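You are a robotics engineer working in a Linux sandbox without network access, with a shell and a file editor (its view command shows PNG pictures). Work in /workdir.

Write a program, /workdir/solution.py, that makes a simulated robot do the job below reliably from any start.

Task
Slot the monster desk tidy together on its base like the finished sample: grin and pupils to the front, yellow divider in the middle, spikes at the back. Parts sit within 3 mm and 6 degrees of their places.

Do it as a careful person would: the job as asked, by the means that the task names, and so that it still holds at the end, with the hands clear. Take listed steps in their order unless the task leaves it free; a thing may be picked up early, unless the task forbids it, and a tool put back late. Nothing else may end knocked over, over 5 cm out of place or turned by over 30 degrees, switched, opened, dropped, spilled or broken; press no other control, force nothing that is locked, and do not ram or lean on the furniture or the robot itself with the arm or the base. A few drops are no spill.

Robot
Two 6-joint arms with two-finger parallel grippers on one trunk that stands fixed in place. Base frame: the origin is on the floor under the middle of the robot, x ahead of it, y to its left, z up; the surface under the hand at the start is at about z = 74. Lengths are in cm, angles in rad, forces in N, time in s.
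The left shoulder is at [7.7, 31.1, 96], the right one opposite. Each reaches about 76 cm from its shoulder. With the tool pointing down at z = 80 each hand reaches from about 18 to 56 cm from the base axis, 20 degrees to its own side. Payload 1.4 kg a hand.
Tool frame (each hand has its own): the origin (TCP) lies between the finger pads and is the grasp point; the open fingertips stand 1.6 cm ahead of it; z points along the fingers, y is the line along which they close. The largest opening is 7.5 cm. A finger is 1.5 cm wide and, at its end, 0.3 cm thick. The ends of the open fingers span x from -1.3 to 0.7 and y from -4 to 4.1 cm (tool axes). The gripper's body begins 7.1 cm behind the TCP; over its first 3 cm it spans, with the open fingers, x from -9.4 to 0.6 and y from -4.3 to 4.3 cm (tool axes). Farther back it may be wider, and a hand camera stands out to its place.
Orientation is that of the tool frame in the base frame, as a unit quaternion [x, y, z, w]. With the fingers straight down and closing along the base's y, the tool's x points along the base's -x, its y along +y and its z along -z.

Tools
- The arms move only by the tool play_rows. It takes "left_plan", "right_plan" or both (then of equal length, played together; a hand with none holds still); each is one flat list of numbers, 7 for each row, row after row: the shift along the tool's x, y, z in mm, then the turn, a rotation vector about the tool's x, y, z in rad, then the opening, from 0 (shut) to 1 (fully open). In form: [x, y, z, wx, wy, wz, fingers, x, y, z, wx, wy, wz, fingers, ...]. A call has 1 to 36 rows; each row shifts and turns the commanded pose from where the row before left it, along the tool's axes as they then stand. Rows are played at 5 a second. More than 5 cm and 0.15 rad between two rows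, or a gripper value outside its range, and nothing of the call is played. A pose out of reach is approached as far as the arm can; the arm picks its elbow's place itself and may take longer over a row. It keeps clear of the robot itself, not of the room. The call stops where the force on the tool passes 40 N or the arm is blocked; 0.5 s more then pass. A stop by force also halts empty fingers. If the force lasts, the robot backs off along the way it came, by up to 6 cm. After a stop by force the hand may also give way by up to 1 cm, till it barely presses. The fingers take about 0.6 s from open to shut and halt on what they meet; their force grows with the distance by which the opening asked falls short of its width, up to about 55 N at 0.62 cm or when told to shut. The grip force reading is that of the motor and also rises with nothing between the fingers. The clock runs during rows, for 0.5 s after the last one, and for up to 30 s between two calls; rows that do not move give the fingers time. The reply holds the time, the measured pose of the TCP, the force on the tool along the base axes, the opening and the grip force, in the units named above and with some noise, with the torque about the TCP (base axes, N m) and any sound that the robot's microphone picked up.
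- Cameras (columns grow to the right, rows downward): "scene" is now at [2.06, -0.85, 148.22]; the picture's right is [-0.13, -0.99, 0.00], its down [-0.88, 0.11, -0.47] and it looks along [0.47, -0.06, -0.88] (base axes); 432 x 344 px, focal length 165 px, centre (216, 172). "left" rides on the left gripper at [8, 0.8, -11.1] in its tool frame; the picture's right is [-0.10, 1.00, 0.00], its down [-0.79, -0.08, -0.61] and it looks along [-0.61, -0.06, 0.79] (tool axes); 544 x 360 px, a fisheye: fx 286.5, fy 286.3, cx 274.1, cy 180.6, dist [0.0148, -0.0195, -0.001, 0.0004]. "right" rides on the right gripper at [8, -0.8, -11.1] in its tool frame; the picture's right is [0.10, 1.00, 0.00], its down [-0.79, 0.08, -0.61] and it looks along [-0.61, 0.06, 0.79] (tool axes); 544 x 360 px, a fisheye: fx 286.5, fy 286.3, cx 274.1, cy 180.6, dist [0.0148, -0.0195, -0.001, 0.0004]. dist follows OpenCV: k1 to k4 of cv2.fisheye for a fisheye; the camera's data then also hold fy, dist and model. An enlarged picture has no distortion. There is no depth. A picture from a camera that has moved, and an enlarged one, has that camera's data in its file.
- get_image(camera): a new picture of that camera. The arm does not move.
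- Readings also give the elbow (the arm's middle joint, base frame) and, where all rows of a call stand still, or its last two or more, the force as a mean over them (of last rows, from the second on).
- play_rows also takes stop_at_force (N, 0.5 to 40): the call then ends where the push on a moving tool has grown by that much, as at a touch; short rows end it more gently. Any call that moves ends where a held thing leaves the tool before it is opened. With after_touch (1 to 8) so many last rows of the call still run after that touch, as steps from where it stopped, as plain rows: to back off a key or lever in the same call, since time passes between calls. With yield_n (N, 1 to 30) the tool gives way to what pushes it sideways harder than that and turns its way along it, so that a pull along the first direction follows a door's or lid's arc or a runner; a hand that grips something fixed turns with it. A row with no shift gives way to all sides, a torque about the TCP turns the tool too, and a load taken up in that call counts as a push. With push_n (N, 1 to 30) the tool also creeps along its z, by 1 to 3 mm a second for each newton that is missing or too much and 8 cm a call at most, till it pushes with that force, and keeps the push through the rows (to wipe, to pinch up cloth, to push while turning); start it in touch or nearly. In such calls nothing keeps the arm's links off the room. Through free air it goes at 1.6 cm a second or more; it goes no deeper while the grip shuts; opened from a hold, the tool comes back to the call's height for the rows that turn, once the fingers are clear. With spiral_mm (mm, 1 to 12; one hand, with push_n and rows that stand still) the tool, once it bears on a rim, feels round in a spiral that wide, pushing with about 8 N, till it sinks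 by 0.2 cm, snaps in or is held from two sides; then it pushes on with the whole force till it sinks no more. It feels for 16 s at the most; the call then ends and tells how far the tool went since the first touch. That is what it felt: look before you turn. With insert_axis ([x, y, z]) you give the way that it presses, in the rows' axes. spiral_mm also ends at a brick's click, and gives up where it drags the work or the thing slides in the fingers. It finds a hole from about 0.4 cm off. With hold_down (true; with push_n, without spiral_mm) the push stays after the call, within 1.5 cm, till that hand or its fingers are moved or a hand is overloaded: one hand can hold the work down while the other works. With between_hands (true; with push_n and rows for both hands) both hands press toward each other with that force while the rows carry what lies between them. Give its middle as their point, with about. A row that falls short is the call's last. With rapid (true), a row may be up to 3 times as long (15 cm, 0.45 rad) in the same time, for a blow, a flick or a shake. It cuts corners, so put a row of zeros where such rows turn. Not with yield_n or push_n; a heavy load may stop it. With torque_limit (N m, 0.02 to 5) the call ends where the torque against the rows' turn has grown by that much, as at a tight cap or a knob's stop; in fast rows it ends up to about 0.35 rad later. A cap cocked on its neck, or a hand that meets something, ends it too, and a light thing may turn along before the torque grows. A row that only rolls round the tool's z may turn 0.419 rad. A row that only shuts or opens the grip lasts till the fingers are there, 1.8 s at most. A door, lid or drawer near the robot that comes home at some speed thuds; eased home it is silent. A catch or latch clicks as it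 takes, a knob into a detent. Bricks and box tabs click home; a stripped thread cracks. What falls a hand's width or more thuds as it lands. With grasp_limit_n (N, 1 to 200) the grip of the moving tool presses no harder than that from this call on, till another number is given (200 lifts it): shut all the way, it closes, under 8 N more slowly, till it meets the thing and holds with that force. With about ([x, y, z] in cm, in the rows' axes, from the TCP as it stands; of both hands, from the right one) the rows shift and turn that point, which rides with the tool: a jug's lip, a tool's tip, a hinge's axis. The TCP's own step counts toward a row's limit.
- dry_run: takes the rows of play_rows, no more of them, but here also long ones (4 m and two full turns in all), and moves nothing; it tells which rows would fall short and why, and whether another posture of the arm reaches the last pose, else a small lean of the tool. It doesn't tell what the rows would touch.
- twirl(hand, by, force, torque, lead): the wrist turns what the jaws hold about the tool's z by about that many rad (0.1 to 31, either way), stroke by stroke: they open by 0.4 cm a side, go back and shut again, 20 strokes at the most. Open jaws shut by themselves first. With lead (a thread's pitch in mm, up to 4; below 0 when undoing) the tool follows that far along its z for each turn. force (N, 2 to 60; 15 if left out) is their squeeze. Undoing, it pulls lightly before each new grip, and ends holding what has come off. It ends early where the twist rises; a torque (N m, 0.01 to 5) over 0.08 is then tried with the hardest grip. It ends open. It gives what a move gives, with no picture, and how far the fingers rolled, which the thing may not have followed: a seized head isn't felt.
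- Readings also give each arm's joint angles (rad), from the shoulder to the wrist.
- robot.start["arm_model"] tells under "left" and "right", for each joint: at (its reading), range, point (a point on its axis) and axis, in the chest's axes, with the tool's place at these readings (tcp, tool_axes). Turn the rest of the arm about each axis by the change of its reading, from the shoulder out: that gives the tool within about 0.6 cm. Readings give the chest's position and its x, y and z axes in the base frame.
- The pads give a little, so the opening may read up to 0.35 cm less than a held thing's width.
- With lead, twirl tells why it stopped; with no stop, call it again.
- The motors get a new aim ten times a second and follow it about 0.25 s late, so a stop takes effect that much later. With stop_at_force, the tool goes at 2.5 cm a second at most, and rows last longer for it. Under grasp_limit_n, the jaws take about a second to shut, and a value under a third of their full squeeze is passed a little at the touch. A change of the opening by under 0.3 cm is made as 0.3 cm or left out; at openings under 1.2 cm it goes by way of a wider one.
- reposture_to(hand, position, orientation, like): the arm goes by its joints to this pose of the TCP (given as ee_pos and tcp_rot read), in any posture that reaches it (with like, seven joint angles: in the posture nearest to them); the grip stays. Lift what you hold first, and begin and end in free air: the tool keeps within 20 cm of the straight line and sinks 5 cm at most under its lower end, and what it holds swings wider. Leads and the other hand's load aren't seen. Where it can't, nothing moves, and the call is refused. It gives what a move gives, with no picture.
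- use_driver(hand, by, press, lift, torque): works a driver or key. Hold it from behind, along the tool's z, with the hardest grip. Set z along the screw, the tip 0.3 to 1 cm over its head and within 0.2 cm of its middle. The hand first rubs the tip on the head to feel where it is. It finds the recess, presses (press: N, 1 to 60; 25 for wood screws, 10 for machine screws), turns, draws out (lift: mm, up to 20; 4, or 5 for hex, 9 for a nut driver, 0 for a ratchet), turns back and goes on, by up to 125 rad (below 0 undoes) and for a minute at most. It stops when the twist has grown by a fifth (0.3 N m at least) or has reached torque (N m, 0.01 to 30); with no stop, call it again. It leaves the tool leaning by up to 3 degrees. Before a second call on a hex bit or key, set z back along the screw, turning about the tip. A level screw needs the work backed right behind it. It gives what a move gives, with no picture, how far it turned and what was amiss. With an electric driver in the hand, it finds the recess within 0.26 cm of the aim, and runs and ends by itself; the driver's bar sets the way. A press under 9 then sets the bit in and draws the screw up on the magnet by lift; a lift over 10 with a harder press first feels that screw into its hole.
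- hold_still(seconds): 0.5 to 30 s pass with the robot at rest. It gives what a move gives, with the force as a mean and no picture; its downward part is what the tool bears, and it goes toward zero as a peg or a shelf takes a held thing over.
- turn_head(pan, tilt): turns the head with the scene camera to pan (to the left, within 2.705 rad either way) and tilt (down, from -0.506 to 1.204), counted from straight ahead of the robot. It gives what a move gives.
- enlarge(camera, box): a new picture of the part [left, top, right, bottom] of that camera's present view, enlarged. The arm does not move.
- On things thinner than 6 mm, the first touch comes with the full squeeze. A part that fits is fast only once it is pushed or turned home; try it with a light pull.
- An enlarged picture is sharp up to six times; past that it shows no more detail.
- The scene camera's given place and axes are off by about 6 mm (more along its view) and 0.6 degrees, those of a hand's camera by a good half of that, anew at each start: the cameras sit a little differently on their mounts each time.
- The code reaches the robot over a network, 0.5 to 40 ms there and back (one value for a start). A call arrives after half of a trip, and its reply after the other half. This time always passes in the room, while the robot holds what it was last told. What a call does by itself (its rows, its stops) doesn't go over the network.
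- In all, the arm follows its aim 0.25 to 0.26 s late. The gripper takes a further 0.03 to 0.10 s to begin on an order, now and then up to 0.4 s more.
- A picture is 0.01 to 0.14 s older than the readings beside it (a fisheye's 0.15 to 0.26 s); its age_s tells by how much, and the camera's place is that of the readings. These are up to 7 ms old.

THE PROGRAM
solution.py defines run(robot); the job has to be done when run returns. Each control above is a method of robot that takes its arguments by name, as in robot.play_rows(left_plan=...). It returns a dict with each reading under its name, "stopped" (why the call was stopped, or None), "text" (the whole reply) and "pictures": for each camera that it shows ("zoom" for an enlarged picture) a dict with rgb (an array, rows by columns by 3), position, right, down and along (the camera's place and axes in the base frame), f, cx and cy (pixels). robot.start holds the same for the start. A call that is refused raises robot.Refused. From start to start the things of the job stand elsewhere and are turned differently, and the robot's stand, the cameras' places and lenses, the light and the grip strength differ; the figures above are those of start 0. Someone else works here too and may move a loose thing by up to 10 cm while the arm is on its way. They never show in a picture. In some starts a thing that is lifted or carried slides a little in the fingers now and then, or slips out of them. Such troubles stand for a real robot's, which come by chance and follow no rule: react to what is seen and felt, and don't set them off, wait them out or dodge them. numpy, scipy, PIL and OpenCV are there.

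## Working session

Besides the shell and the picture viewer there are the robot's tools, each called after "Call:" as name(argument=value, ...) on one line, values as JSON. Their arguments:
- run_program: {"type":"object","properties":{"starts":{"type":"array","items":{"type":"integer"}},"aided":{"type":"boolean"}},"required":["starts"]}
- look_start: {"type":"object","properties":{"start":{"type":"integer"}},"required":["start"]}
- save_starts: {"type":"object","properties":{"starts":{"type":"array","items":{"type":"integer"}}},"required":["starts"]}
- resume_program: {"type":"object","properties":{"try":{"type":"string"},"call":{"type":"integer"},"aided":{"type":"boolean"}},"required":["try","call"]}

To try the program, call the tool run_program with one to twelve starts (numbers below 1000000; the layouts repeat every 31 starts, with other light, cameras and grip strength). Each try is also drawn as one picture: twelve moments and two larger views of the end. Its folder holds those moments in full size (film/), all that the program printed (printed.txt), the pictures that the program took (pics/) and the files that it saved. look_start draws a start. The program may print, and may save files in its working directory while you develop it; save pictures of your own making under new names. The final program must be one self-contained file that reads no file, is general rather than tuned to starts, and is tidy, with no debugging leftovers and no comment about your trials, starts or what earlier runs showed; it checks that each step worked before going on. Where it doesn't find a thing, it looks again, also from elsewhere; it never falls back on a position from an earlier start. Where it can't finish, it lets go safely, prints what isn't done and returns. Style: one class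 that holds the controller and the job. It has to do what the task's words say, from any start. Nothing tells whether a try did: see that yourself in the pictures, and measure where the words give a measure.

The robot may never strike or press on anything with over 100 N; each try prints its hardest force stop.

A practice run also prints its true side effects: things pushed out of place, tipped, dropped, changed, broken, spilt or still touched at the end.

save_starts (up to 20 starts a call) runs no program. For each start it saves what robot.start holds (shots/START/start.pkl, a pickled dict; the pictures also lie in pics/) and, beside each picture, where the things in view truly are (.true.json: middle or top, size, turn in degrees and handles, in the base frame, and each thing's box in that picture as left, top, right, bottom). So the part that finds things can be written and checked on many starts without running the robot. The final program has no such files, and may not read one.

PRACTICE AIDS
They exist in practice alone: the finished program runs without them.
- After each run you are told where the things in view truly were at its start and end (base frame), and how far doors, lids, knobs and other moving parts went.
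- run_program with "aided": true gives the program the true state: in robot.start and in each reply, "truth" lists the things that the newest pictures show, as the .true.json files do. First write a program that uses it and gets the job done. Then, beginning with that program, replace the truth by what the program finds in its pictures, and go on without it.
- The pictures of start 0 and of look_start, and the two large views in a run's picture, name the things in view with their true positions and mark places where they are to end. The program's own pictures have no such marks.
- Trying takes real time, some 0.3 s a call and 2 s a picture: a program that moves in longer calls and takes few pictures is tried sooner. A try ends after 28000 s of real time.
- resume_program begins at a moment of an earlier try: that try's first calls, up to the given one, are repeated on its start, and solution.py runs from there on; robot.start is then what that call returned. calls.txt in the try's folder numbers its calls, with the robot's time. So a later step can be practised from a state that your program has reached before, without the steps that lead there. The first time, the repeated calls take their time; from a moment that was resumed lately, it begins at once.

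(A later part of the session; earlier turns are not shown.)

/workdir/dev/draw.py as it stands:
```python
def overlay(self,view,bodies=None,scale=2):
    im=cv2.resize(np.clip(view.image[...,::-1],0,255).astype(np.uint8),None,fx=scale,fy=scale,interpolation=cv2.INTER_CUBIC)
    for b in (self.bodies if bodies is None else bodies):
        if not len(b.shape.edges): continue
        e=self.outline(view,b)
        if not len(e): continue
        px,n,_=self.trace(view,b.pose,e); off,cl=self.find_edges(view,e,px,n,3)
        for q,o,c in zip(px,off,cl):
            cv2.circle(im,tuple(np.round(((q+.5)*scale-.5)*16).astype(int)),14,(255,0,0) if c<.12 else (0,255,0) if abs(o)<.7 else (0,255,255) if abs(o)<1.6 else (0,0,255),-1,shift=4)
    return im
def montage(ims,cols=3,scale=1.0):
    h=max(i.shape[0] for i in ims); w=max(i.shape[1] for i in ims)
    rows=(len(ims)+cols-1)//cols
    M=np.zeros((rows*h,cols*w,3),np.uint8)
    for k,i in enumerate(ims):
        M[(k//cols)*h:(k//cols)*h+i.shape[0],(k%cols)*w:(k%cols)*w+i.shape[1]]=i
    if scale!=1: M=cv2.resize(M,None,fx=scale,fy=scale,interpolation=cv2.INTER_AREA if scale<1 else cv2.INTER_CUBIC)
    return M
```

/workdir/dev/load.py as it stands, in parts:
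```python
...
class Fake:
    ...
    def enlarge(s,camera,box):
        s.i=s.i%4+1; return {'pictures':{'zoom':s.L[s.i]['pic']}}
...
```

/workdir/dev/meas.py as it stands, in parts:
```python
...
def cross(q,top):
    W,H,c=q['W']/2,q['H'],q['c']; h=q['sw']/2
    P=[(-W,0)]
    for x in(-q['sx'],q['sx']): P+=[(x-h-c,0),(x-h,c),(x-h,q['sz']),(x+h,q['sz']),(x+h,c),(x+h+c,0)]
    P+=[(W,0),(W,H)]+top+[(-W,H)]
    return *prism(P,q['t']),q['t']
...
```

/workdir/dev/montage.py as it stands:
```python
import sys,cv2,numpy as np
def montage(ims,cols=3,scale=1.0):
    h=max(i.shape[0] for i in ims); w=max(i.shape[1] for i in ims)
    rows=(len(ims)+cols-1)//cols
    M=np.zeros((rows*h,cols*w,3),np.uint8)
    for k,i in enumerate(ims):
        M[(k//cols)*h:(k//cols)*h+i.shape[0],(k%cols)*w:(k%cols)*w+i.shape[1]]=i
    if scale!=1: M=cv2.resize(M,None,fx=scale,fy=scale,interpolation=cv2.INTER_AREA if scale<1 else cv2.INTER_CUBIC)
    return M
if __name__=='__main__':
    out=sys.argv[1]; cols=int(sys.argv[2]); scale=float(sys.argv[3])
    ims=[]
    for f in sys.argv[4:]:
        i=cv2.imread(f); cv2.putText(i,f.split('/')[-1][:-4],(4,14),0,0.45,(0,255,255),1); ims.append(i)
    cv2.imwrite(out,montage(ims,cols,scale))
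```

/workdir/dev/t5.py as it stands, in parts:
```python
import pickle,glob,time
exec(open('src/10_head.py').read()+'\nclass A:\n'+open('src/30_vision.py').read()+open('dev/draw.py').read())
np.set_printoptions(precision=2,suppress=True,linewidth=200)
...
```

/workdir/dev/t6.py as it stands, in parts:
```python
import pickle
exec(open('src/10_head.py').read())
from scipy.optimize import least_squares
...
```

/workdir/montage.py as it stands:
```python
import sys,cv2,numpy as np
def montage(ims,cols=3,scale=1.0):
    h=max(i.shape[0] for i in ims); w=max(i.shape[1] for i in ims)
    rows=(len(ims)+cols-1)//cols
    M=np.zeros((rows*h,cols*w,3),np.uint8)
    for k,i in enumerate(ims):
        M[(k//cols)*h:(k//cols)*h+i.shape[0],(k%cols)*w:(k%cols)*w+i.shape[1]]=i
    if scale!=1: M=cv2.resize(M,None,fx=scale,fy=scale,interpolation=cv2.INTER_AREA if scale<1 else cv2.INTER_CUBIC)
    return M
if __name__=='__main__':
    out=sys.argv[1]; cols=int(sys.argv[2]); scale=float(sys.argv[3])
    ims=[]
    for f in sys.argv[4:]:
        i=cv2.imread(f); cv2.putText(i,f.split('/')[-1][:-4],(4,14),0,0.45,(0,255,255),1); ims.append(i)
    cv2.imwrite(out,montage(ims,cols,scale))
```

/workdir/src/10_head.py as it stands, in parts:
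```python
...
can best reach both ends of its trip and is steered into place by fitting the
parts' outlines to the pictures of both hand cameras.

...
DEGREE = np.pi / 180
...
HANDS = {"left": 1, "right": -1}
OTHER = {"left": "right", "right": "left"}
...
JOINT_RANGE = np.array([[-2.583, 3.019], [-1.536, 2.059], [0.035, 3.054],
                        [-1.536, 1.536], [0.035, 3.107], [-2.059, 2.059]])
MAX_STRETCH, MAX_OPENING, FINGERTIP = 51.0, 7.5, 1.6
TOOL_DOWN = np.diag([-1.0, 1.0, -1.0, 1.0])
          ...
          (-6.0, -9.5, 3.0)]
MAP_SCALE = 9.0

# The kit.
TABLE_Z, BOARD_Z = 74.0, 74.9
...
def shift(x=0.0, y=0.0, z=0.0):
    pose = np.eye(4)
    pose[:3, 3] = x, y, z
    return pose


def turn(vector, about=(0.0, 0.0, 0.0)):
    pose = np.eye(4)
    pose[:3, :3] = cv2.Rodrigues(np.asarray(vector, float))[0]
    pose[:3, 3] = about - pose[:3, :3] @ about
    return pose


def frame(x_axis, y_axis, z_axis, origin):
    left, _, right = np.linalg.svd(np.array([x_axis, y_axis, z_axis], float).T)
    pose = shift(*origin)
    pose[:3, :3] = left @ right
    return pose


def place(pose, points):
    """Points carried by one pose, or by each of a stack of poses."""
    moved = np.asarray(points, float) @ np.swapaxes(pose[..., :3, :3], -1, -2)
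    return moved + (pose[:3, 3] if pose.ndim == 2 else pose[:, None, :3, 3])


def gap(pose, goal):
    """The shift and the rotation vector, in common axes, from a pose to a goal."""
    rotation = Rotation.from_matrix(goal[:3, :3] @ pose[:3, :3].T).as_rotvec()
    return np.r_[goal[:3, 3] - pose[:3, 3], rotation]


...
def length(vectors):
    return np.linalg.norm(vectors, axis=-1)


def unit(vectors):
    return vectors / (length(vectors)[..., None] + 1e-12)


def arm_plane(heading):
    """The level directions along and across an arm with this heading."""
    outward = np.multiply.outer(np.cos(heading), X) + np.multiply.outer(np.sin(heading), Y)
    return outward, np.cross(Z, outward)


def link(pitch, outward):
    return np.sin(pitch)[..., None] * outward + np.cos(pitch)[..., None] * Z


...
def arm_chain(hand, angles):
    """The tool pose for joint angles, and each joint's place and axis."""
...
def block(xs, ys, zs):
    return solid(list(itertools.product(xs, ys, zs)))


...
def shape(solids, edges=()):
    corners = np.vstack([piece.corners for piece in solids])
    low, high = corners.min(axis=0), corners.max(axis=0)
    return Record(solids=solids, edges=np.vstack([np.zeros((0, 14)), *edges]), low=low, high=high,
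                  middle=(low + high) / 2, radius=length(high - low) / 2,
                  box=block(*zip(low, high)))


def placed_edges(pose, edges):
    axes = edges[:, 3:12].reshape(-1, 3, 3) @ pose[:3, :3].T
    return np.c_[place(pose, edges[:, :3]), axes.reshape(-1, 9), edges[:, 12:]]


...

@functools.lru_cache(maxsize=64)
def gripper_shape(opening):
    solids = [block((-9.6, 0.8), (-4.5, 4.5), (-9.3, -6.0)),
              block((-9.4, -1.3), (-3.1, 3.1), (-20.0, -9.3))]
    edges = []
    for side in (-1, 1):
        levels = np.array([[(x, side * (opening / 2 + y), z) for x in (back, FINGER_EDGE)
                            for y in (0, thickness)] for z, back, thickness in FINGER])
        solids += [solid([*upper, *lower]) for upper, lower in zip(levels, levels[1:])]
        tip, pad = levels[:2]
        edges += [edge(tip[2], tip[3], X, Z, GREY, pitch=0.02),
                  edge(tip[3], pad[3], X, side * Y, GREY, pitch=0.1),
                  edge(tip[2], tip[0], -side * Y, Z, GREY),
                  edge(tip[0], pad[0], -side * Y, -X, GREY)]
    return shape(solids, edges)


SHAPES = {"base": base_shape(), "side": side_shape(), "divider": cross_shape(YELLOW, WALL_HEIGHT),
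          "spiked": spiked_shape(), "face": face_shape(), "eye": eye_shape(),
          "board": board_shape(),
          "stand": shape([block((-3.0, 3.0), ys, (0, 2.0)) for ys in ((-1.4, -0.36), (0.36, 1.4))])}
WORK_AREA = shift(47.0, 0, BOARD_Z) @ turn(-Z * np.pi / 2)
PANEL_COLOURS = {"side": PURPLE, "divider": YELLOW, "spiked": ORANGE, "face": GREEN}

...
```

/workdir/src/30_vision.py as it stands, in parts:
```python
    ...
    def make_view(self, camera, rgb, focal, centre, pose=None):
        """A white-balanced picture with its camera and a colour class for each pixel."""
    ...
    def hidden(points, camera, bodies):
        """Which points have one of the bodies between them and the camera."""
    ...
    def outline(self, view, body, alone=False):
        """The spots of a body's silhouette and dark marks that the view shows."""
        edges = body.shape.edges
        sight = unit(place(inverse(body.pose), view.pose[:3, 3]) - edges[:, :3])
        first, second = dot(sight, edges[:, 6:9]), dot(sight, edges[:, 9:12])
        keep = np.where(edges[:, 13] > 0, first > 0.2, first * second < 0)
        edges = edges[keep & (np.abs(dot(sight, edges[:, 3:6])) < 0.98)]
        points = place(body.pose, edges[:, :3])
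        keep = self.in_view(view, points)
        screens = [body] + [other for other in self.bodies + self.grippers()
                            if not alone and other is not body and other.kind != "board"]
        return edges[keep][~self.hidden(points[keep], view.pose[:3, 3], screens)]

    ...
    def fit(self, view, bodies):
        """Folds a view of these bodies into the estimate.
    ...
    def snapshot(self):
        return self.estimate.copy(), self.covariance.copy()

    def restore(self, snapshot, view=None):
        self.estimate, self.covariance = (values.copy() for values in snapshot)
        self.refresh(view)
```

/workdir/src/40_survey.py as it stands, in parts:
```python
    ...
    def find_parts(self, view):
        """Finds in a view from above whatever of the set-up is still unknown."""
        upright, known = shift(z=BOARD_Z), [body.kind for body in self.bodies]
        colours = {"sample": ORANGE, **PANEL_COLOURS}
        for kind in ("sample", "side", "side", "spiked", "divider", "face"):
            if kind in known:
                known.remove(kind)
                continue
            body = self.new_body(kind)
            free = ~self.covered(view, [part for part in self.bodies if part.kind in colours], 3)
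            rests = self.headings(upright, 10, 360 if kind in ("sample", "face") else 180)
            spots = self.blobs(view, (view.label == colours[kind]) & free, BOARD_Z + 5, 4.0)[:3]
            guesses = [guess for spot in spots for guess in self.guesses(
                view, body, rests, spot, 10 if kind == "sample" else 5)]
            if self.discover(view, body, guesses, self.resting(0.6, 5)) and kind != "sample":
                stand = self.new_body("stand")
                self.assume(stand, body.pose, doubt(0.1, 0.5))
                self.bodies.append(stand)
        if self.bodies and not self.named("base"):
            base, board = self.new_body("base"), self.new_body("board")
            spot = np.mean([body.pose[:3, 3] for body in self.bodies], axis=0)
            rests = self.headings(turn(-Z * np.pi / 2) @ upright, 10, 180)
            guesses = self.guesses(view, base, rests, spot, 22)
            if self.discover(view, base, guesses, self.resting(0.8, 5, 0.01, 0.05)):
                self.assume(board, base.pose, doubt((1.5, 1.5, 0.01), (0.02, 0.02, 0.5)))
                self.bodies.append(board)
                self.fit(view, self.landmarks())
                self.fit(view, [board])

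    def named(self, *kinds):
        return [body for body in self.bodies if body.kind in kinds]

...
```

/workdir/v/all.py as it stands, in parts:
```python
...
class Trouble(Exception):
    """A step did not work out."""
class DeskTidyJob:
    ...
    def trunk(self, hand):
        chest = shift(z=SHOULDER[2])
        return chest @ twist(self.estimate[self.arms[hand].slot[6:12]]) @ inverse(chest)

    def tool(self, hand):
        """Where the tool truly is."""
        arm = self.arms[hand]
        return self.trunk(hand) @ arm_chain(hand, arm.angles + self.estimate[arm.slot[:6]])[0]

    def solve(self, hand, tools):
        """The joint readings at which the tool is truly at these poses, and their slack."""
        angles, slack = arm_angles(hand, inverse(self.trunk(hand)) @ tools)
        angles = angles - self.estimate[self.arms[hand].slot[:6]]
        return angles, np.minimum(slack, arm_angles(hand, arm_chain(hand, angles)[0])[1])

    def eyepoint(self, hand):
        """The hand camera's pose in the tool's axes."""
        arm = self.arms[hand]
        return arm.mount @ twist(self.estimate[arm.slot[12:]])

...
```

View /workdir/v/m.png

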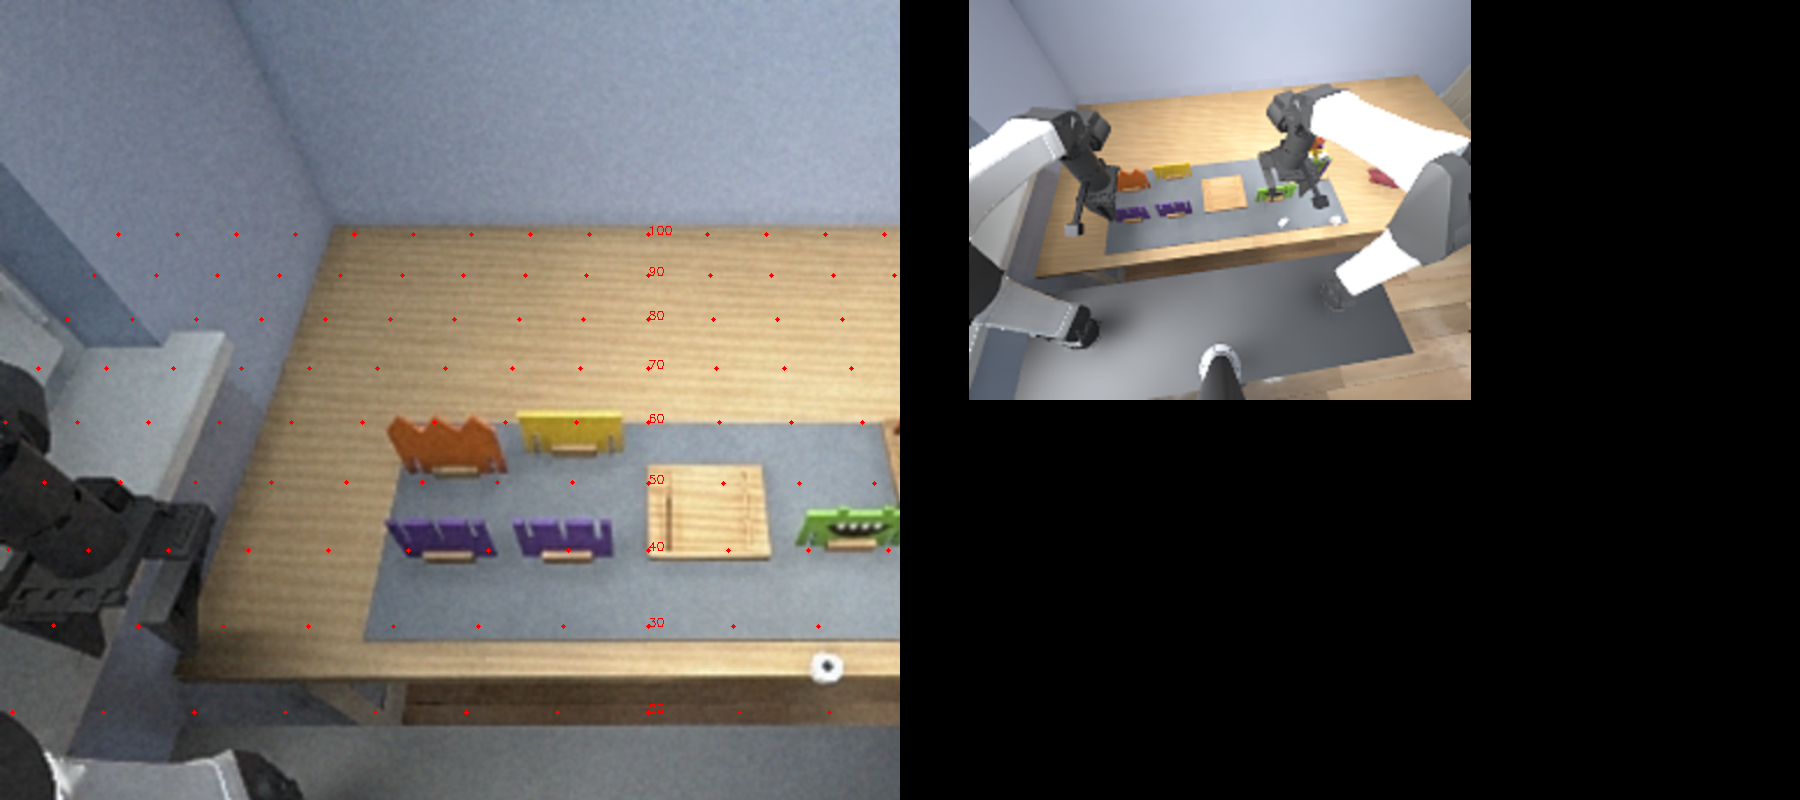

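```bash
cd /workdir; python3 - <<'EOF'
s=open('src/10_head.py').read()
s=s.replace('''def placed_edges(''','''def skin(solids, pitch):
    """Points spread over the surfaces of these solids."""
    points = []
    for piece in solids:
        for corners in piece.corners[ConvexHull(piece.corners).simplices]:
            count = int(2 * length(corners - np.roll(corners, 1, axis=0)).max() / pitch) + 1
            a, b = np.triu_indices(count + 1)
            points.append(np.c_[a, b - a, count - b] @ corners / count)
    points = np.vstack([piece.corners for piece in solids] + points)
    return points[np.unique(np.round(points / pitch), axis=0, return_index=True)[1]]


def placed_edges(''')
s=s.replace('''SHAPES = {''','''@functools.lru_cache(maxsize=64)
def gripper_probes(opening):
    """Points and balls, as x, y, z and radius, that stand for the gripper and its camera."""
    solids = gripper_shape(opening).solids
    tips = [piece for piece in solids if piece.corners[:, 2].max() > -1]
    points = np.vstack([skin(tips, 0.55), skin(solids, 1.5)])
    camera = [(8.6, 0, -11.6, 2.7), (5.5, 0, -13.0, 1.8), (2.5, 0, -13.0, 1.8)]
    return np.vstack([np.c_[points, np.zeros(len(points))], camera])


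def arm_balls(hand, angles):
    """The centres and radii of balls that enclose an arm."""
    tools, joints, _ = arm_chain(hand, angles)
    links = [(joint, share) for joint in (1, 2) for share in np.arange(0.2, 1.1, 0.2)] + [(3, 1)]
    centres = [joints[:, joint] * (1 - share) + joints[:, joint + 1] * share for joint, share in links]
    hand_balls = np.array([(-4.4, 0, -12, 4.0), (-2, 2.5, -6, 4.2), (-2, -2.5, -6, 4.2),
                           (-7, 2.5, -6.5, 4.0), (-7, -2.5, -6.5, 4.0), (-0.5, 2, -0.5, 2.8),
                           (-0.5, -2, -0.5, 2.8), (3.5, 0, -13, 2.5), (8.6, 0, -11.6, 2.9)])
    return (np.concatenate([np.stack(centres, 1), place(tools, hand_balls[:, :3])], axis=1),
            np.r_[np.full(len(links), 4.8), hand_balls[:, 3]])


SHAPES = {''')
s=s.replace('''WORK_AREA =''','''# Round the board: the table, the window wall on the left and other people's things on the right.
SHAPES["room"] = shape([block((-99, 99), (-60, 70), (-20, TABLE_Z - BOARD_Z)),
                        block((-99, -55), (-70, 70), (-20, 99)),
                        block((54.5, 99), (-10, 70), (-20, 10))])
WORK_AREA =''')
s=s.replace("MAP_SCALE = 9.0\n","""MAP_SCALE = 9.0
PARKING = {"left": (19.0, 38.0, 100.0), "right": (19.0, -46.0, 100.0)}
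""")
open('src/10_head.py','w').write(s)
s=open('src/40_survey.py').read()
s=s.replace('''                self.fit(view, [board])
''','''                self.fit(view, [board])
                self.bodies.append(Record(kind="room", shape=SHAPES["room"], holder=None,
                                          slot=None, anchor=board.pose, pose=board.pose))
''')
open('src/40_survey.py','w').write(s)
s=open('src/30_vision.py').read()
s=s.replace('''and other.kind != "board"]''','''and other.kind != "room"]''')
open('src/30_vision.py','w').write(s)
EOF
cat > src/50_motion.py <<'EOF'

    # ---------------------------------------------------------------- moving

    def play(self, hand, path=(), opening=None, still=0, **options):
        """Moves an arm by the steps between its reading and these joint readings."""
        arm = self.arms[hand]
        arm.opening = arm.opening if opening is None else opening
        fingers, pose, rows = np.clip(arm.opening / MAX_OPENING, 0, 1), arm.reading, []
        for goal in arm_chain(hand, np.reshape(path, (-1, 6)))[0]:
            step, pose = gap(np.eye(4), inverse(pose) @ goal), goal
            count = int(max(length(step[:3]) / 4.8, length(step[3:]) / 0.145)) + 1
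            step /= count
            rows += [[*10 * step[:3] @ turn(i * step[3:])[:3, :3], *step[3:], fingers]
                     for i in range(count)]
        rows += [[0] * 6 + [fingers]] * still
        for first in range(0, len(rows), 36):
            plan = {hand + "_plan": np.ravel(rows[first:first + 36]).tolist()}
            if self.read(self.robot.play_rows(**plan, **options))["stopped"]:
                return False
        return True

    def line(self, hand, goal, pitch=0.7):
        """The joint readings along a straight way to a tool pose."""
        start = self.tool(hand)
        step = gap(start, goal)
        count = int(max(length(step[:3]) / pitch, length(step[3:]) / 0.06)) + 1
        tools = [shift(*share * step[:3]) @ turn(share * step[3:], start[:3, 3]) @ start
                 for share in np.arange(1, count + 1) / count]
        angles, slack = self.solve(hand, np.array(tools))
        if slack.min() < -0.03:
            raise Trouble(f"the {hand} hand cannot reach its goal")
        return angles

    def steer(self, hand, goal, tolerance=0.1, tries=3):
        """Brings the tool to a nearby pose, going by the readings; returns what is left."""
        for attempt in range(tries + 1):
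            error = gap(self.tool(hand), goal)
            left = max(length(error[:3]), 8 * length(error[3:]))
            if left < tolerance or attempt == tries:
                return left
            if not self.play(hand, self.line(hand, goal), still=1):
                raise Trouble(f"the {hand} hand met something")

    def load(self, hand):
        return next((body for body in self.bodies if body.holder == hand), None)

    @staticmethod
    def distances(points, radii, bodies, limit=4.0):
        """For sets of balls, how far each set stays from the bodies, up to a limit."""
        least = np.full(len(points), limit)
        low, high = points.min(axis=1), points.max(axis=1)
        for body in bodies:
            middle = place(body.pose, body.shape.middle)
            sets = np.flatnonzero(length(np.clip(middle, low, high) - middle)
                                  < body.shape.radius + radii.max() + limit)
            local = place(inverse(body.pose), points[sets])
            apart = np.maximum(body.shape.low - local, local - body.shape.high).max(axis=-1) - radii
            which, ball = np.nonzero(apart < least[sets, None])
            for piece in body.shape.solids if len(which) else ():
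                height = (local[which, ball] @ piece.planes[:, :3].T + piece.planes[:, 3]).max(axis=1)
                np.minimum.at(least, sets[which], height - radii[ball])
        return least

    def clearance(self, hand, angles, opening, bodies, others=None, load=None):
        """How far an arm at these joint readings keeps from bodies and from the robot."""
        angles = angles + self.estimate[self.arms[hand].slot[:6]]
        tools = self.trunk(hand) @ arm_chain(hand, angles)[0]
        probes = gripper_probes(round(opening, 1))
        if load:
            points = place(inverse(self.tool(hand)) @ load.pose, skin(load.shape.solids, 1.0))
            probes = np.vstack([probes, np.c_[points, np.zeros(len(points))]])
        balls, radii = arm_balls(hand, angles)
        least = np.minimum(self.distances(place(tools, probes[:, :3]), probes[:, 3], bodies),
                           self.distances(balls[:, 6:11], radii[6:11], bodies))
        robot = [length(balls[:, 9:, :2]) - radii[9:] - 8.0,
                 length(balls[:, 11:, None] - balls[:, None, :4]).min(axis=2) - radii[11:] - 4.0]
        for other in [self.arms[OTHER[hand]].angles] if others is None else others:
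            centres = arm_balls(OTHER[hand], other[None])[0][0]
            robot.append((length(balls[:, :, None] - centres) - radii).min(axis=2) - radii - 1.0)
        return np.minimum(least, np.hstack(robot).min(axis=1))

    def route(self, hand, goal):
        """A free path of joint readings to the goal, or None."""
        arm, load = self.arms[hand], self.load(hand)
        bodies = [body for body in self.bodies if body is not load]
        ends = np.array([arm.angles, goal])
        margins = self.clearance(hand, ends, arm.width, bodies, load=load) - 0.15
        spots = arm_chain(hand, ends)[0][:, :3, 3]
        rise = np.array([0, -1, 0, 1, 0, 0])
        detours = [[]] + [[ends[0] + a * rise, ends[1] + b * rise]
                          for a, b in ((0.12, 0.12), (0.25, 0.1), (0.1, 0.25), (0.3, 0.3), (0.5, 0.5))]
        for _ in range(40):
            first, last = ends + self.random.uniform(0.05, 0.4, (2, 1)) * rise
            middle = (first + last) / 2 + self.random.normal(0, 0.3, 6) + 0.15 * rise
            detours.append([first, middle, last])
        for detour in detours:
            stops = [ends[0], *np.clip(np.reshape(detour, (-1, 6)), *(JOINT_RANGE + (0.03, -0.03)).T), goal]
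            legs = [np.linspace(a, b, int(np.abs((b - a) * JOINT_PACE).max()) + 2)[1:]
                    for a, b in zip(stops, stops[1:])]
            path = np.vstack(legs)
            away = length(arm_chain(hand, path)[0][:, None, :3, 3] - spots)
            needed = np.minimum((margins + 0.2 * np.maximum(away - 1, 0)).min(axis=1), 2.0)
            if all((self.clearance(hand, path[part], arm.width, bodies, load=load) > needed[part]).all()
                   for part in (slice(0, None, 4), slice(2, None, 4), slice(1, None, 2))):
                return np.vstack([leg[(len(leg) - 1) % 2::2] for leg in legs])
        return None

    def travel(self, hand, goal):
        """Takes the tool to a pose by a free path, parking the other arm if it is in the way."""
        angles = self.solve(hand, goal)[0]
        if np.abs(angles - self.arms[hand].angles).max() < 0.03:
            return
        path = self.route(hand, angles)
        if path is None and not self.load(OTHER[hand]) and not self.parked(OTHER[hand]):
            self.park(OTHER[hand])
            path = self.route(hand, angles)
        if path is None:
            raise Trouble(f"the {hand} hand has no free way")
        for first in range(0, len(path), 10 ** 3):
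            if not self.play(hand, path[first:], still=1):
                raise Trouble(f"the {hand} hand met something")

    def parked(self, hand):
        return length(self.tool(hand)[:3, 3] - PARKING[hand]) < 4

    def park(self, hand):
        if not self.parked(hand):
            self.travel(hand, shift(*PARKING[hand]) @ TOOL_DOWN)

    # ---------------------------------------------------------------- looking

    def hand_view(self, hand, points, least=200):
        """A hand camera's picture, enlarged round these points."""
        lens = self.arms[hand].lens
        size = np.array(lens["rgb"].shape[1::-1])
        local = place(inverse(self.tool(hand) @ self.eyepoint(hand)), points)
        angles = np.arctan2(length(local[:, :2]), local[:, 2])
        pixels = (lens["cx"], lens["cy"]) + lens["f"] * angles[:, None] * unit(local[:, :2])
        pixels = np.clip(pixels, (50, 0), size - (50, 0))
        low, high = pixels.min(axis=0), pixels.max(axis=0)
        half = np.clip((high - low).max() + 30, least, size[1]) / 2
        middle = np.clip((low + high) / 2, half, size - half)
        box = np.clip(np.round([middle - half, middle + half]), 0, size)
        zoom = self.read(self.robot.enlarge(camera=hand, box=box.ravel().tolist()))["pictures"]["zoom"]
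        return self.make_view(hand, zoom["rgb"], zoom["f"], (zoom["cx"], zoom["cy"]))

    def observe(self, view):
        """Folds a view into the estimate; returns the bodies that are not where they were."""
        bodies = [body for body in self.named("base", "sample", "eye", *PANEL_COLOURS)]
        before = self.snapshot()
        self.fit(view, bodies)
        lost = [body for body in bodies if len(body.spots) > 20 and body.support < 0.4]
        if lost:
            self.restore(before, view)
            rest = [body for body in bodies if not any(body is other for other in lost)]
            self.fit(view, rest)
        return lost

    def look(self, hand, *bodies, least=200):
        corners = np.vstack([place(body.pose, body.shape.box.corners) for body in bodies])
        return self.observe(self.hand_view(hand, corners, least))

    def viewpoint(self, hand, points, towards, distances=(24, 29), others=None, margin=2.5):
        """A free tool pose from which the camera sees the points, from near a given direction."""
        arm, spot = self.arms[hand], points.mean(axis=0)
        headings, pitches = np.meshgrid(np.arange(24) * np.pi / 12, np.arange(18, 85, 13) * DEGREE)
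        outward, sideways = arm_plane(headings.ravel())
        sights = link(np.pi / 2 + pitches.ravel(), outward)
        cameras = np.array([frame(side, np.cross(sight, side), sight, spot)
                            for sight, side in zip(sights, sideways)])
        mounts = np.array([shift(z=-distance) @ turn(Z * roll * np.pi / 6) @ turn(-X * aim * DEGREE)
                           @ inverse(self.eyepoint(hand)) for distance in distances
                           for roll in range(12) for aim in (10, 20)])
        tools = (cameras[:, None] @ mounts).reshape(-1, 4, 4)
        angles, slack = self.solve(hand, tools)
        turned = np.arccos(np.clip(-sights @ unit(np.array(towards)).T, -1, 1)).min(axis=1)
        costs = np.repeat(turned, len(mounts)) + 0.06 * length(angles - arm.angles)
        order = [i for i in np.argsort(costs) if slack[i] > 0.12]
        screens, found = self.bodies + [self.arms[OTHER[hand]].gripper], []
        for first in range(0, len(order), 50):
            batch = np.array(order[first:first + 50])
            for i in batch[self.clearance(hand, angles[batch], MAX_OPENING, self.bodies, others) > margin]:
                own = Record(shape=gripper_shape(MAX_OPENING), pose=tools[i])
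                camera = (tools[i] @ self.eyepoint(hand))[:3, 3]
                found.append((costs[i] + 2 * self.hidden(points, camera, screens + [own]).mean(), i))
            if found and (len(found) > 120 or min(found)[0] < costs[batch[-1]]):
                break
        for _, i in sorted(found)[:4]:
            if self.route(hand, angles[i]) is not None:
                return tools[i]
        return None
EOF
sed -i 's/^MAX_STRETCH, /JOINT_PACE = np.array([32, 32, 28, 22, 22, 16])\n&/' src/10_head.py
cat > dev/harness.py <<'EOF'

import pickle,time,traceback,os
np.set_printoptions(precision=2,suppress=True,linewidth=250)
class Dev(DeskTidyJob):
    n=0; truth=None; t0=time.time(); pics=True
    def log(s,*a):
        with open('log.txt','a') as f: print(f"{s.readings['t']:6.1f}",*a,file=f)
    def read(s,reply):
        if reply.get('truth'): s.truth=reply['truth']
        r=super().read(reply)
        if reply.get('stopped'): s.log('STOPPED',reply['stopped'],reply['text'][:200].split('\nleft_ee')[0].replace('\n',' '))
        for l in reply.get('text','').split('\n'):
            if 'sound' in l or 'heard' in l or 'thud' in l or 'click' in l: s.log('SOUND',l)
        return r
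    def save(s,view,tag='',bodies=None):
        s.n+=1
        if s.pics:
            im=overlay(s,view,bodies,scale=1); cv2.putText(im,f"{s.n} t{s.readings['t']:.0f} {view.holder} {tag}",(4,16),0,.55,(0,0,255),1); cv2.imwrite(f"o{s.n:03d}.jpg",im)
    def observe(s,view,*a,**k):
        p0=view.pose.copy(); lost=super().observe(view,*a,**k); s.save(view); g=gap(p0,view.pose)
        s.log('  look',s.n,view.holder,f"cam {length(g[:3])*10:.1f}mm {length(g[3:])/DEGREE:.2f}d",' '.join(f"{b.kind}{'*' if b.holder else ''}:{len(b.spots)}/{b.support:.2f}" for b in s.bodies if b.kind not in('board',) and len(getattr(b,'spots',[]))>5),'LOST '+str([b.kind for b in lost]) if lost else '')
        return lost
    def head_view(s,*a,**k):
        v=super().head_view(*a,**k); s.last_head=v; return v
def mmdeg(g): return np.r_[g[:3]*10,g[3:]/DEGREE]
def run(robot):
    j=Dev(robot)
    try: experiment(j)
    except Exception: j.log(traceback.format_exc()); print('EXC',traceback.format_exc()[-300:])
    j.log('real',round(time.time()-j.t0),'cpu',round(time.process_time()))
EOF
cat > dev/build.sh <<'EOF'
#!/bin/bash
# build.sh [experiment file]: dev build with logging; without an argument, the final program
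cd /workdir
if [ -z "$1" ]; then cat src/*.py > solution.py; else cat $(ls src/*.py | grep -v 90_) dev/draw.py dev/harness.py $1 > solution.py; fi
python3 -c "import ast;ast.parse(open('solution.py').read())"
EOF
chmod +x dev/build.sh
cat > dev/x1.py <<'EOF'
def experiment(j):
    for h in HANDS: j.park(h)
    j.read(j.robot.turn_head(pan=0.0,tilt=1.05))
    v=j.head_view((47,-2),(64,124)); j.find_parts(v); j.save(v)
    base=j.named('base')[0]
    for h in HANDS:
        pts=place(base.pose,base.shape.box.corners*(1.2,1.2,1)+(0,0,1))
        T=j.viewpoint(h,pts,[(-1,HANDS[h],1.6)],margin=3.9); j.travel(h,T)
        v=j.hand_view(h,pts,360); j.observe(v); g=j.arms[h].gripper; j.fit(v,[g]); j.log('fingers',g.support,j.estimate[j.arms[h].slot[12:]]); j.save(v,'f',[g])
        if h=='left':
            side=min(j.named('side'),key=lambda b:b.pose[1,3])
            T=shift(*side.pose[:3,3]+(0,0,13))@turn(Z*np.pi/2)@TOOL_DOWN; j.travel(h,T); j.look(h,side)
            T=shift(*base.pose[:3,3]+(-2,5,14))@turn(-Y*.3)@TOOL_DOWN; j.travel(h,T); j.look(h,base)
            rng=np.random.default_rng(1)
            for mode in range(3):
              for k in range(5):
                G=shift(*rng.normal(0,.2,3))@T; e=[]
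                for i in range(5):
                    err=gap(j.tool(h),G); e.append(f"{length(err[:3])*10:.1f}/{length(err[3:])/DEGREE:.1f}")
                    q=j.solve(h,G)[0]
                    if mode==0: j.play(h,[q],still=1)
                    else:
                        a=np.array([1,1,1,2,2,2])*(.006 if mode==1 else .012)
                        j.play(h,[q+a*w for w in(1,1,-.8,-.8,.6,.6,-.4,-.4,.2,.2,0)],still=1)
                j.log(mode,e,mmdeg(gap(j.tool(h),G)))
            for jn in range(6):
                q0=j.arms[h].angles.copy(); out=[]
                for d in [1]*5+[-1]*7+[1]*3:
                    q=j.arms[h].angles.copy(); q[jn]+=d*.002*(1 if jn<3 else 3); j.play(h,[q],still=1); out.append((j.arms[h].angles-q0)[jn]*1000)
                j.log('joint',jn,np.round(out,1))
        j.park(h)
EOF
dev/build.sh dev/x1.py
```

```text
(no output)
```

Call:
run_program(starts=[0,3], aided=true)

```text
start 0: the program ran to its end; ended at 298 s after 185 calls; force stops 0; side effects: none; picture: runs/011_start0/film.png
truly, at the start (base frame, cm): side panel middle [39.5, 14.5, 79.2], turned -90.0 degrees; side panel middle [39.5, 29.0, 79.2], turned -90.0 degrees; spiked panel middle [52.0, 30.0, 80.9], turned -90.0 degrees; divider panel middle [55.5, 14.5, 78.9], turned -90.0 degrees; face panel middle [41.0, -20.5, 79.5], turned -90.0 degrees; wooden eye middle [31.0, -39.4, 76.4], turned -152.0 degrees; wooden eye middle [46.9, -17.8, 76.4], turned 0.0 degrees; finished desk tidy middle [53.3, -35.5, 81.6], turned -90.0 degrees; red jumper middle [48.3, -69.9, 76.7], its own corners (two of the hem, then the upper outer ends) [[49.2, -60.6, 74.5], [53.5, -81.1, 74.2], [47.2, -72.0, 74.1], [46.0, -70.7, 74.1]], the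 middle of its top edge [55.5, -72.4, 74.2], 15% lying open
truly, at the end (base frame, cm): side panel middle [39.5, 14.5, 79.2], turned -90.0 degrees; side panel middle [39.5, 29.0, 79.2], turned -90.0 degrees; spiked panel middle [52.0, 30.0, 80.9], turned -90.0 degrees; divider panel middle [55.5, 14.5, 78.9], turned -90.0 degrees; face panel middle [41.0, -20.5, 79.5], turned -90.0 degrees; wooden eye middle [31.0, -39.4, 76.4], turned -152.0 degrees; wooden eye middle [46.9, -17.8, 76.4], turned 0.0 degrees; finished desk tidy middle [53.3, -35.5, 81.6], turned -90.0 degrees; red jumper middle [48.3, -69.9, 76.7], its own corners (two of the hem, then the upper outer ends) [[49.2, -60.6, 74.5], [53.5, -81.1, 74.2], [47.2, -72.0, 74.1], [46.0, -70.7, 74.1]], the middle of its top edge [55.5, -72.4, 74.2], 15% lying open

start 3: the program ran to its end; ended at 298 s after 185 calls; force stops 0; side effects: none; picture: runs/011_start3/film.png
truly, at the start (base frame, cm): side panel middle [44.5, 19.5, 79.2], turned -90.0 degrees; side panel middle [44.5, 34.0, 79.2], turned -90.0 degrees; spiked panel middle [57.0, 35.0, 80.9], turned -90.0 degrees; divider panel middle [60.5, 19.5, 78.9], turned -90.0 degrees; face panel middle [46.0, -15.5, 79.5], turned -90.0 degrees; wooden eye middle [34.5, -22.7, 76.4], turned -122.0 degrees; wooden eye middle [41.1, -27.7, 76.4], turned 61.0 degrees; desk tidy base middle [50.5, 2.0, 75.6], turned -90.0 degrees; desk tidy project board middle [49.5, 2.0, 75.4], turned -90.0 degrees; finished desk tidy middle [58.3, -30.5, 81.6], turned -90.0 degrees
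truly, at the end (base frame, cm): side panel middle [44.5, 19.5, 79.2], turned -90.0 degrees; side panel middle [44.5, 34.0, 79.2], turned -90.0 degrees; spiked panel middle [57.0, 35.0, 80.9], turned -90.0 degrees; divider panel middle [60.5, 19.5, 78.9], turned -90.0 degrees; face panel middle [46.0, -15.5, 79.5], turned -90.0 degrees; wooden eye middle [34.5, -22.7, 76.4], turned -122.0 degrees; wooden eye middle [41.1, -27.7, 76.4], turned 61.0 degrees
```

```bash
cd /workdir; cat runs/011_start*/log.txt
```

```text
  15.6   look 2 left cam 11.1mm 3.31d sample:290/0.74 side:25/0.80 divider:128/0.95 face:267/0.78 base:540/0.98 
  15.6 fingers 1.0 [ 0.2  -0.07  0.68  0.    0.    0.  ]
  23.3   look 4 left cam 1.6mm 0.99d side:216/0.48 side:14/1.00 
  28.5   look 5 left cam 2.9mm 0.47d sample:41/0.59 face:20/1.00 base:540/0.97 
  33.6 0 ['3.4/1.0', '1.5/0.1', '1.0/0.1', '1.3/0.3', '1.3/0.3'] [-0.58  0.37 -1.91 -0.12  0.09  0.02]
  38.2 0 ['4.3/0.2', '6.5/0.7', '0.6/0.2', '0.5/0.2', '0.5/0.2'] [-0.61  0.19 -1.74  0.05  0.11 -0.3 ]
  42.9 0 ['2.2/0.3', '3.2/0.5', '1.3/0.3', '1.0/0.1', '0.8/0.2'] [ 0.32  0.26  0.69 -0.12 -0.12  0.03]
  47.5 0 ['2.4/0.2', '0.9/0.4', '1.4/0.2', '1.0/0.2', '1.4/0.2'] [ 1.28 -1.03  4.67 -0.31 -0.59 -0.21]
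  52.2 0 ['3.1/0.7', '1.1/0.2', '0.8/0.2', '0.5/0.2', '0.4/0.2'] [ 0.91 -1.13 -0.11 -0.04  0.22  0.26]
  66.9 1 ['3.7/0.3', '3.5/0.6', '0.9/0.4', '1.6/0.3', '2.6/0.3'] [-0.67  0.43 -0.93  0.09  0.09  0.17]
  81.5 1 ['3.5/0.2', '1.7/0.5', '0.6/0.2', '1.0/0.1', '0.3/0.2'] [-0.95  1.11 -0.88  0.38  0.11 -0.14]
  96.2 1 ['4.4/0.4', '2.0/0.3', '1.3/0.2', '0.9/0.2', '0.5/0.3'] [ 0.16  0.08 -1.6  -0.03 -0.14  0.16]
 110.8 1 ['8.8/0.2', '0.5/0.3', '0.4/0.2', '1.1/0.2', '2.4/0.2'] [-0.06  0.53 -0.99 -0.    0.14  0.16]
 125.4 1 ['6.5/0.2', '1.2/0.2', '1.9/0.2', '1.3/0.3', '2.2/0.4'] [ 0.26  0.03 -0.18  0.01 -0.12 -0.07]
 140.2 2 ['6.1/0.1', '1.7/0.1', '1.8/0.2', '2.6/0.2', '4.3/0.3'] [ 0.17 -0.84  3.79 -0.12 -0.25  0.03]
 154.9 2 ['6.5/0.3', '1.7/0.4', '1.0/0.3', '0.5/0.2', '2.0/0.2'] [ 0.23 -0.86  0.66 -0.15 -0.04  0.14]
 169.6 2 ['7.3/0.2', '1.8/0.3', '1.8/0.2', '1.9/0.4', '3.1/0.2'] [ 0.16 -1.26  0.84 -0.24  0.23  0.12]
 184.3 2 ['1.7/0.4', '1.9/0.3', '1.6/0.2', '1.3/0.3', '2.1/0.4'] [-0.18  0.   -0.19 -0.36  0.23  0.11]
 198.9 2 ['1.3/0.4', '1.8/0.4', '1.1/0.3', '1.0/0.2', '0.8/0.2'] [-0.24 -0.05  0.25 -0.13 -0.12  0.14]
 212.8 joint 0 [1.5 2.7 5.1 6.2 7.6 7.6 6.3 2.6 5.1 3.1 0.5 0.3 0.7 2.1 3.1]
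 226.7 joint 1 [-1.2 -0.7 -0.9 -0.9 -0.4  0.   0.7 -0.3 -1.1 -0.1 -0.3  0.  -0.3 -0.5 -0.3]
 240.6 joint 2 [ 3.3  7.7 10.6  9.9 22.7 16.1  6.5  1.2 -4.  -2.3 -5.5  9.9  4.7  6.9  7.2]
 254.6 joint 3 [ 3.4 12.8 12.6 24.6 22.6 28.  18.9 19.7  4.5  7.2 -8.1 -8.2 -6.7 -5.1 -5.1]
 268.6 joint 4 [ 4.4 12.1 16.5 22.4 22.2 22.2 18.7 19.6 11.8  5.9  6.4 -8.1 -2.8 -2.8  6. ]
 282.5 joint 5 [ 4.  10.7 16.2 22.1 25.6 25.6 24.8 20.4 13.   7.8 -0.3 -6.2 -6.4 -0.4  2.9]
 292.0   look 6 right cam 6.8mm 1.20d side:202/0.36 side:199/0.40 divider:187/0.80 face:176/0.85 base:540/0.96 LOST ['side', 'side']
 292.0 fingers 1.0 [-0.41  0.09 -0.14  0.   -0.   -0.  ]
 297.7 real 101 cpu 10
  18.2   look 2 left cam 9.7mm 3.85d sample:326/0.88 side:101/0.93 divider:127/0.90 face:272/0.82 base:540/0.99 
  18.2 fingers 1.0 [ 0.03  0.03 -0.08  0.    0.   -0.  ]
  25.7   look 4 left cam 3.6mm 1.74d side:230/0.76 side:42/0.76 
  30.8   look 5 left cam 3.9mm 0.54d sample:40/0.53 face:26/1.00 base:540/0.91 
  35.7 0 ['4.9/0.8', '3.6/0.4', '3.2/0.5', '1.0/0.2', '0.7/0.2'] [-2.75  1.14 -5.02  0.19  0.51  0.07]
  40.3 0 ['7.8/0.5', '6.1/0.9', '0.9/0.3', '1.2/0.4', '0.3/0.3'] [-0.54  0.98 -4.46  0.09  0.16 -0.06]
  44.8 0 ['4.7/0.2', '2.4/0.4', '0.6/0.2', '1.1/0.1', '0.6/0.2'] [-0.34  0.17  0.51  0.04  0.05  0.17]
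  49.4 0 ['1.8/0.2', '1.0/0.3', '0.9/0.4', '5.2/0.6', '3.4/0.3'] [-0.91  1.25 -2.24  0.17  0.28  0.19]
  54.1 0 ['5.3/0.4', '2.1/0.3', '1.6/0.1', '0.8/0.2', '0.8/0.2'] [ 0.06 -0.82 -0.97  0.06 -0.06  0.06]
  68.7 1 ['2.8/0.1', '2.0/0.3', '0.4/0.3', '0.8/0.2', '1.6/0.1'] [ 0.92 -1.03  1.04 -0.04 -0.17 -0.07]
  83.3 1 ['3.0/0.2', '2.2/0.3', '3.6/0.3', '1.1/0.3', '2.8/0.4'] [ 0.57  0.02 -0.3   0.09  0.05 -0.06]
  97.9 1 ['3.9/0.1', '1.0/0.1', '1.7/0.1', '5.3/0.6', '4.9/0.6'] [-1.18  0.04 -2.45 -0.16  0.3   0.02]
 112.4 1 ['10.0/0.3', '1.3/0.2', '2.4/0.3', '3.3/0.2', '1.0/0.2'] [ 1.17  0.17  1.86  0.11 -0.05 -0.05]
 127.2 1 ['7.7/0.1', '1.2/0.3', '2.1/0.2', '2.1/0.6', '1.5/0.4'] [-1.34  0.39 -2.09 -0.06  0.18  0.15]
 141.9 2 ['5.5/0.2', '3.5/0.3', '4.3/0.2', '3.2/0.2', '1.6/0.3'] [ 0.65  0.26 -0.72  0.05  0.05  0.17]
 156.4 2 ['4.0/0.2', '4.0/0.3', '3.6/0.1', '2.1/0.2', '0.2/0.3'] [ 0.24  0.03  0.59 -0.15 -0.28 -0.2 ]
 171.0 2 ['6.7/0.4', '2.1/0.2', '1.5/0.3', '0.6/0.2', '1.8/0.2'] [ 0.19  0.82 -1.65  0.22  0.05 -0.04]
 185.6 2 ['4.0/0.2', '3.0/0.4', '2.0/0.2', '1.5/0.2', '0.8/0.2'] [ 0.07  0.72 -0.97  0.18  0.17  0.19]
 200.1 2 ['1.3/0.3', '0.9/0.2', '2.1/0.3', '3.9/0.6', '3.5/0.5'] [ 0.38 -1.55 -0.7  -0.04  0.05  0.04]
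 213.7 joint 0 [ 1.   1.6  3.7  6.5  8.9  8.8  7.2  5.   4.8  2.5  2.5 -0.4  0.3  0.3  1.3]
 227.4 joint 1 [2.3 2.7 2.6 0.1 0.4 0.4 0.3 3.1 3.1 5.1 4.4 3.4 3.6 2.4 3.7]
 241.0 joint 2 [11.  12.3 12.3 16.6 20.4 17.5 10.2 -4.3 -1.2 -1.6 -4.3 -4.3  3.7 13.4 13.4]
 254.8 joint 3 [ 8.  17.6 12.9 27.  35.3 41.9 26.7 17.2 20.9 12.5 -0.5  0.7 -2.1  2.1  6.6]
 268.4 joint 4 [10.2  9.  20.  19.8 27.3 25.1 20.7 18.7 14.6 14.5 -1.9 -1.7 -1.9 -1.9  6.4]
 282.1 joint 5 [ 5.2  5.2 17.3 17.6 24.8 25.2 24.8 17.1 11.5  1.3 -2.9 -9.1 -8.6  0.   3.9]
 291.9   look 6 right cam 15.1mm 5.21d side:227/0.62 side:232/0.52 spiked:105/0.62 divider:206/0.94 face:23/1.00 base:505/0.81 
 291.9 fingers 0.95 [ 0.08 -0.08  0.39 -0.   -0.   -0.  ]
 297.6 real 100 cpu 10
```

```bash
cd /workdir; python3 montage.py v/m.png 3 1 runs/011_start0/o00{2,3,4,5,6}.jpg runs/011_start3/o006.jpg
```

```text
(no output)
```

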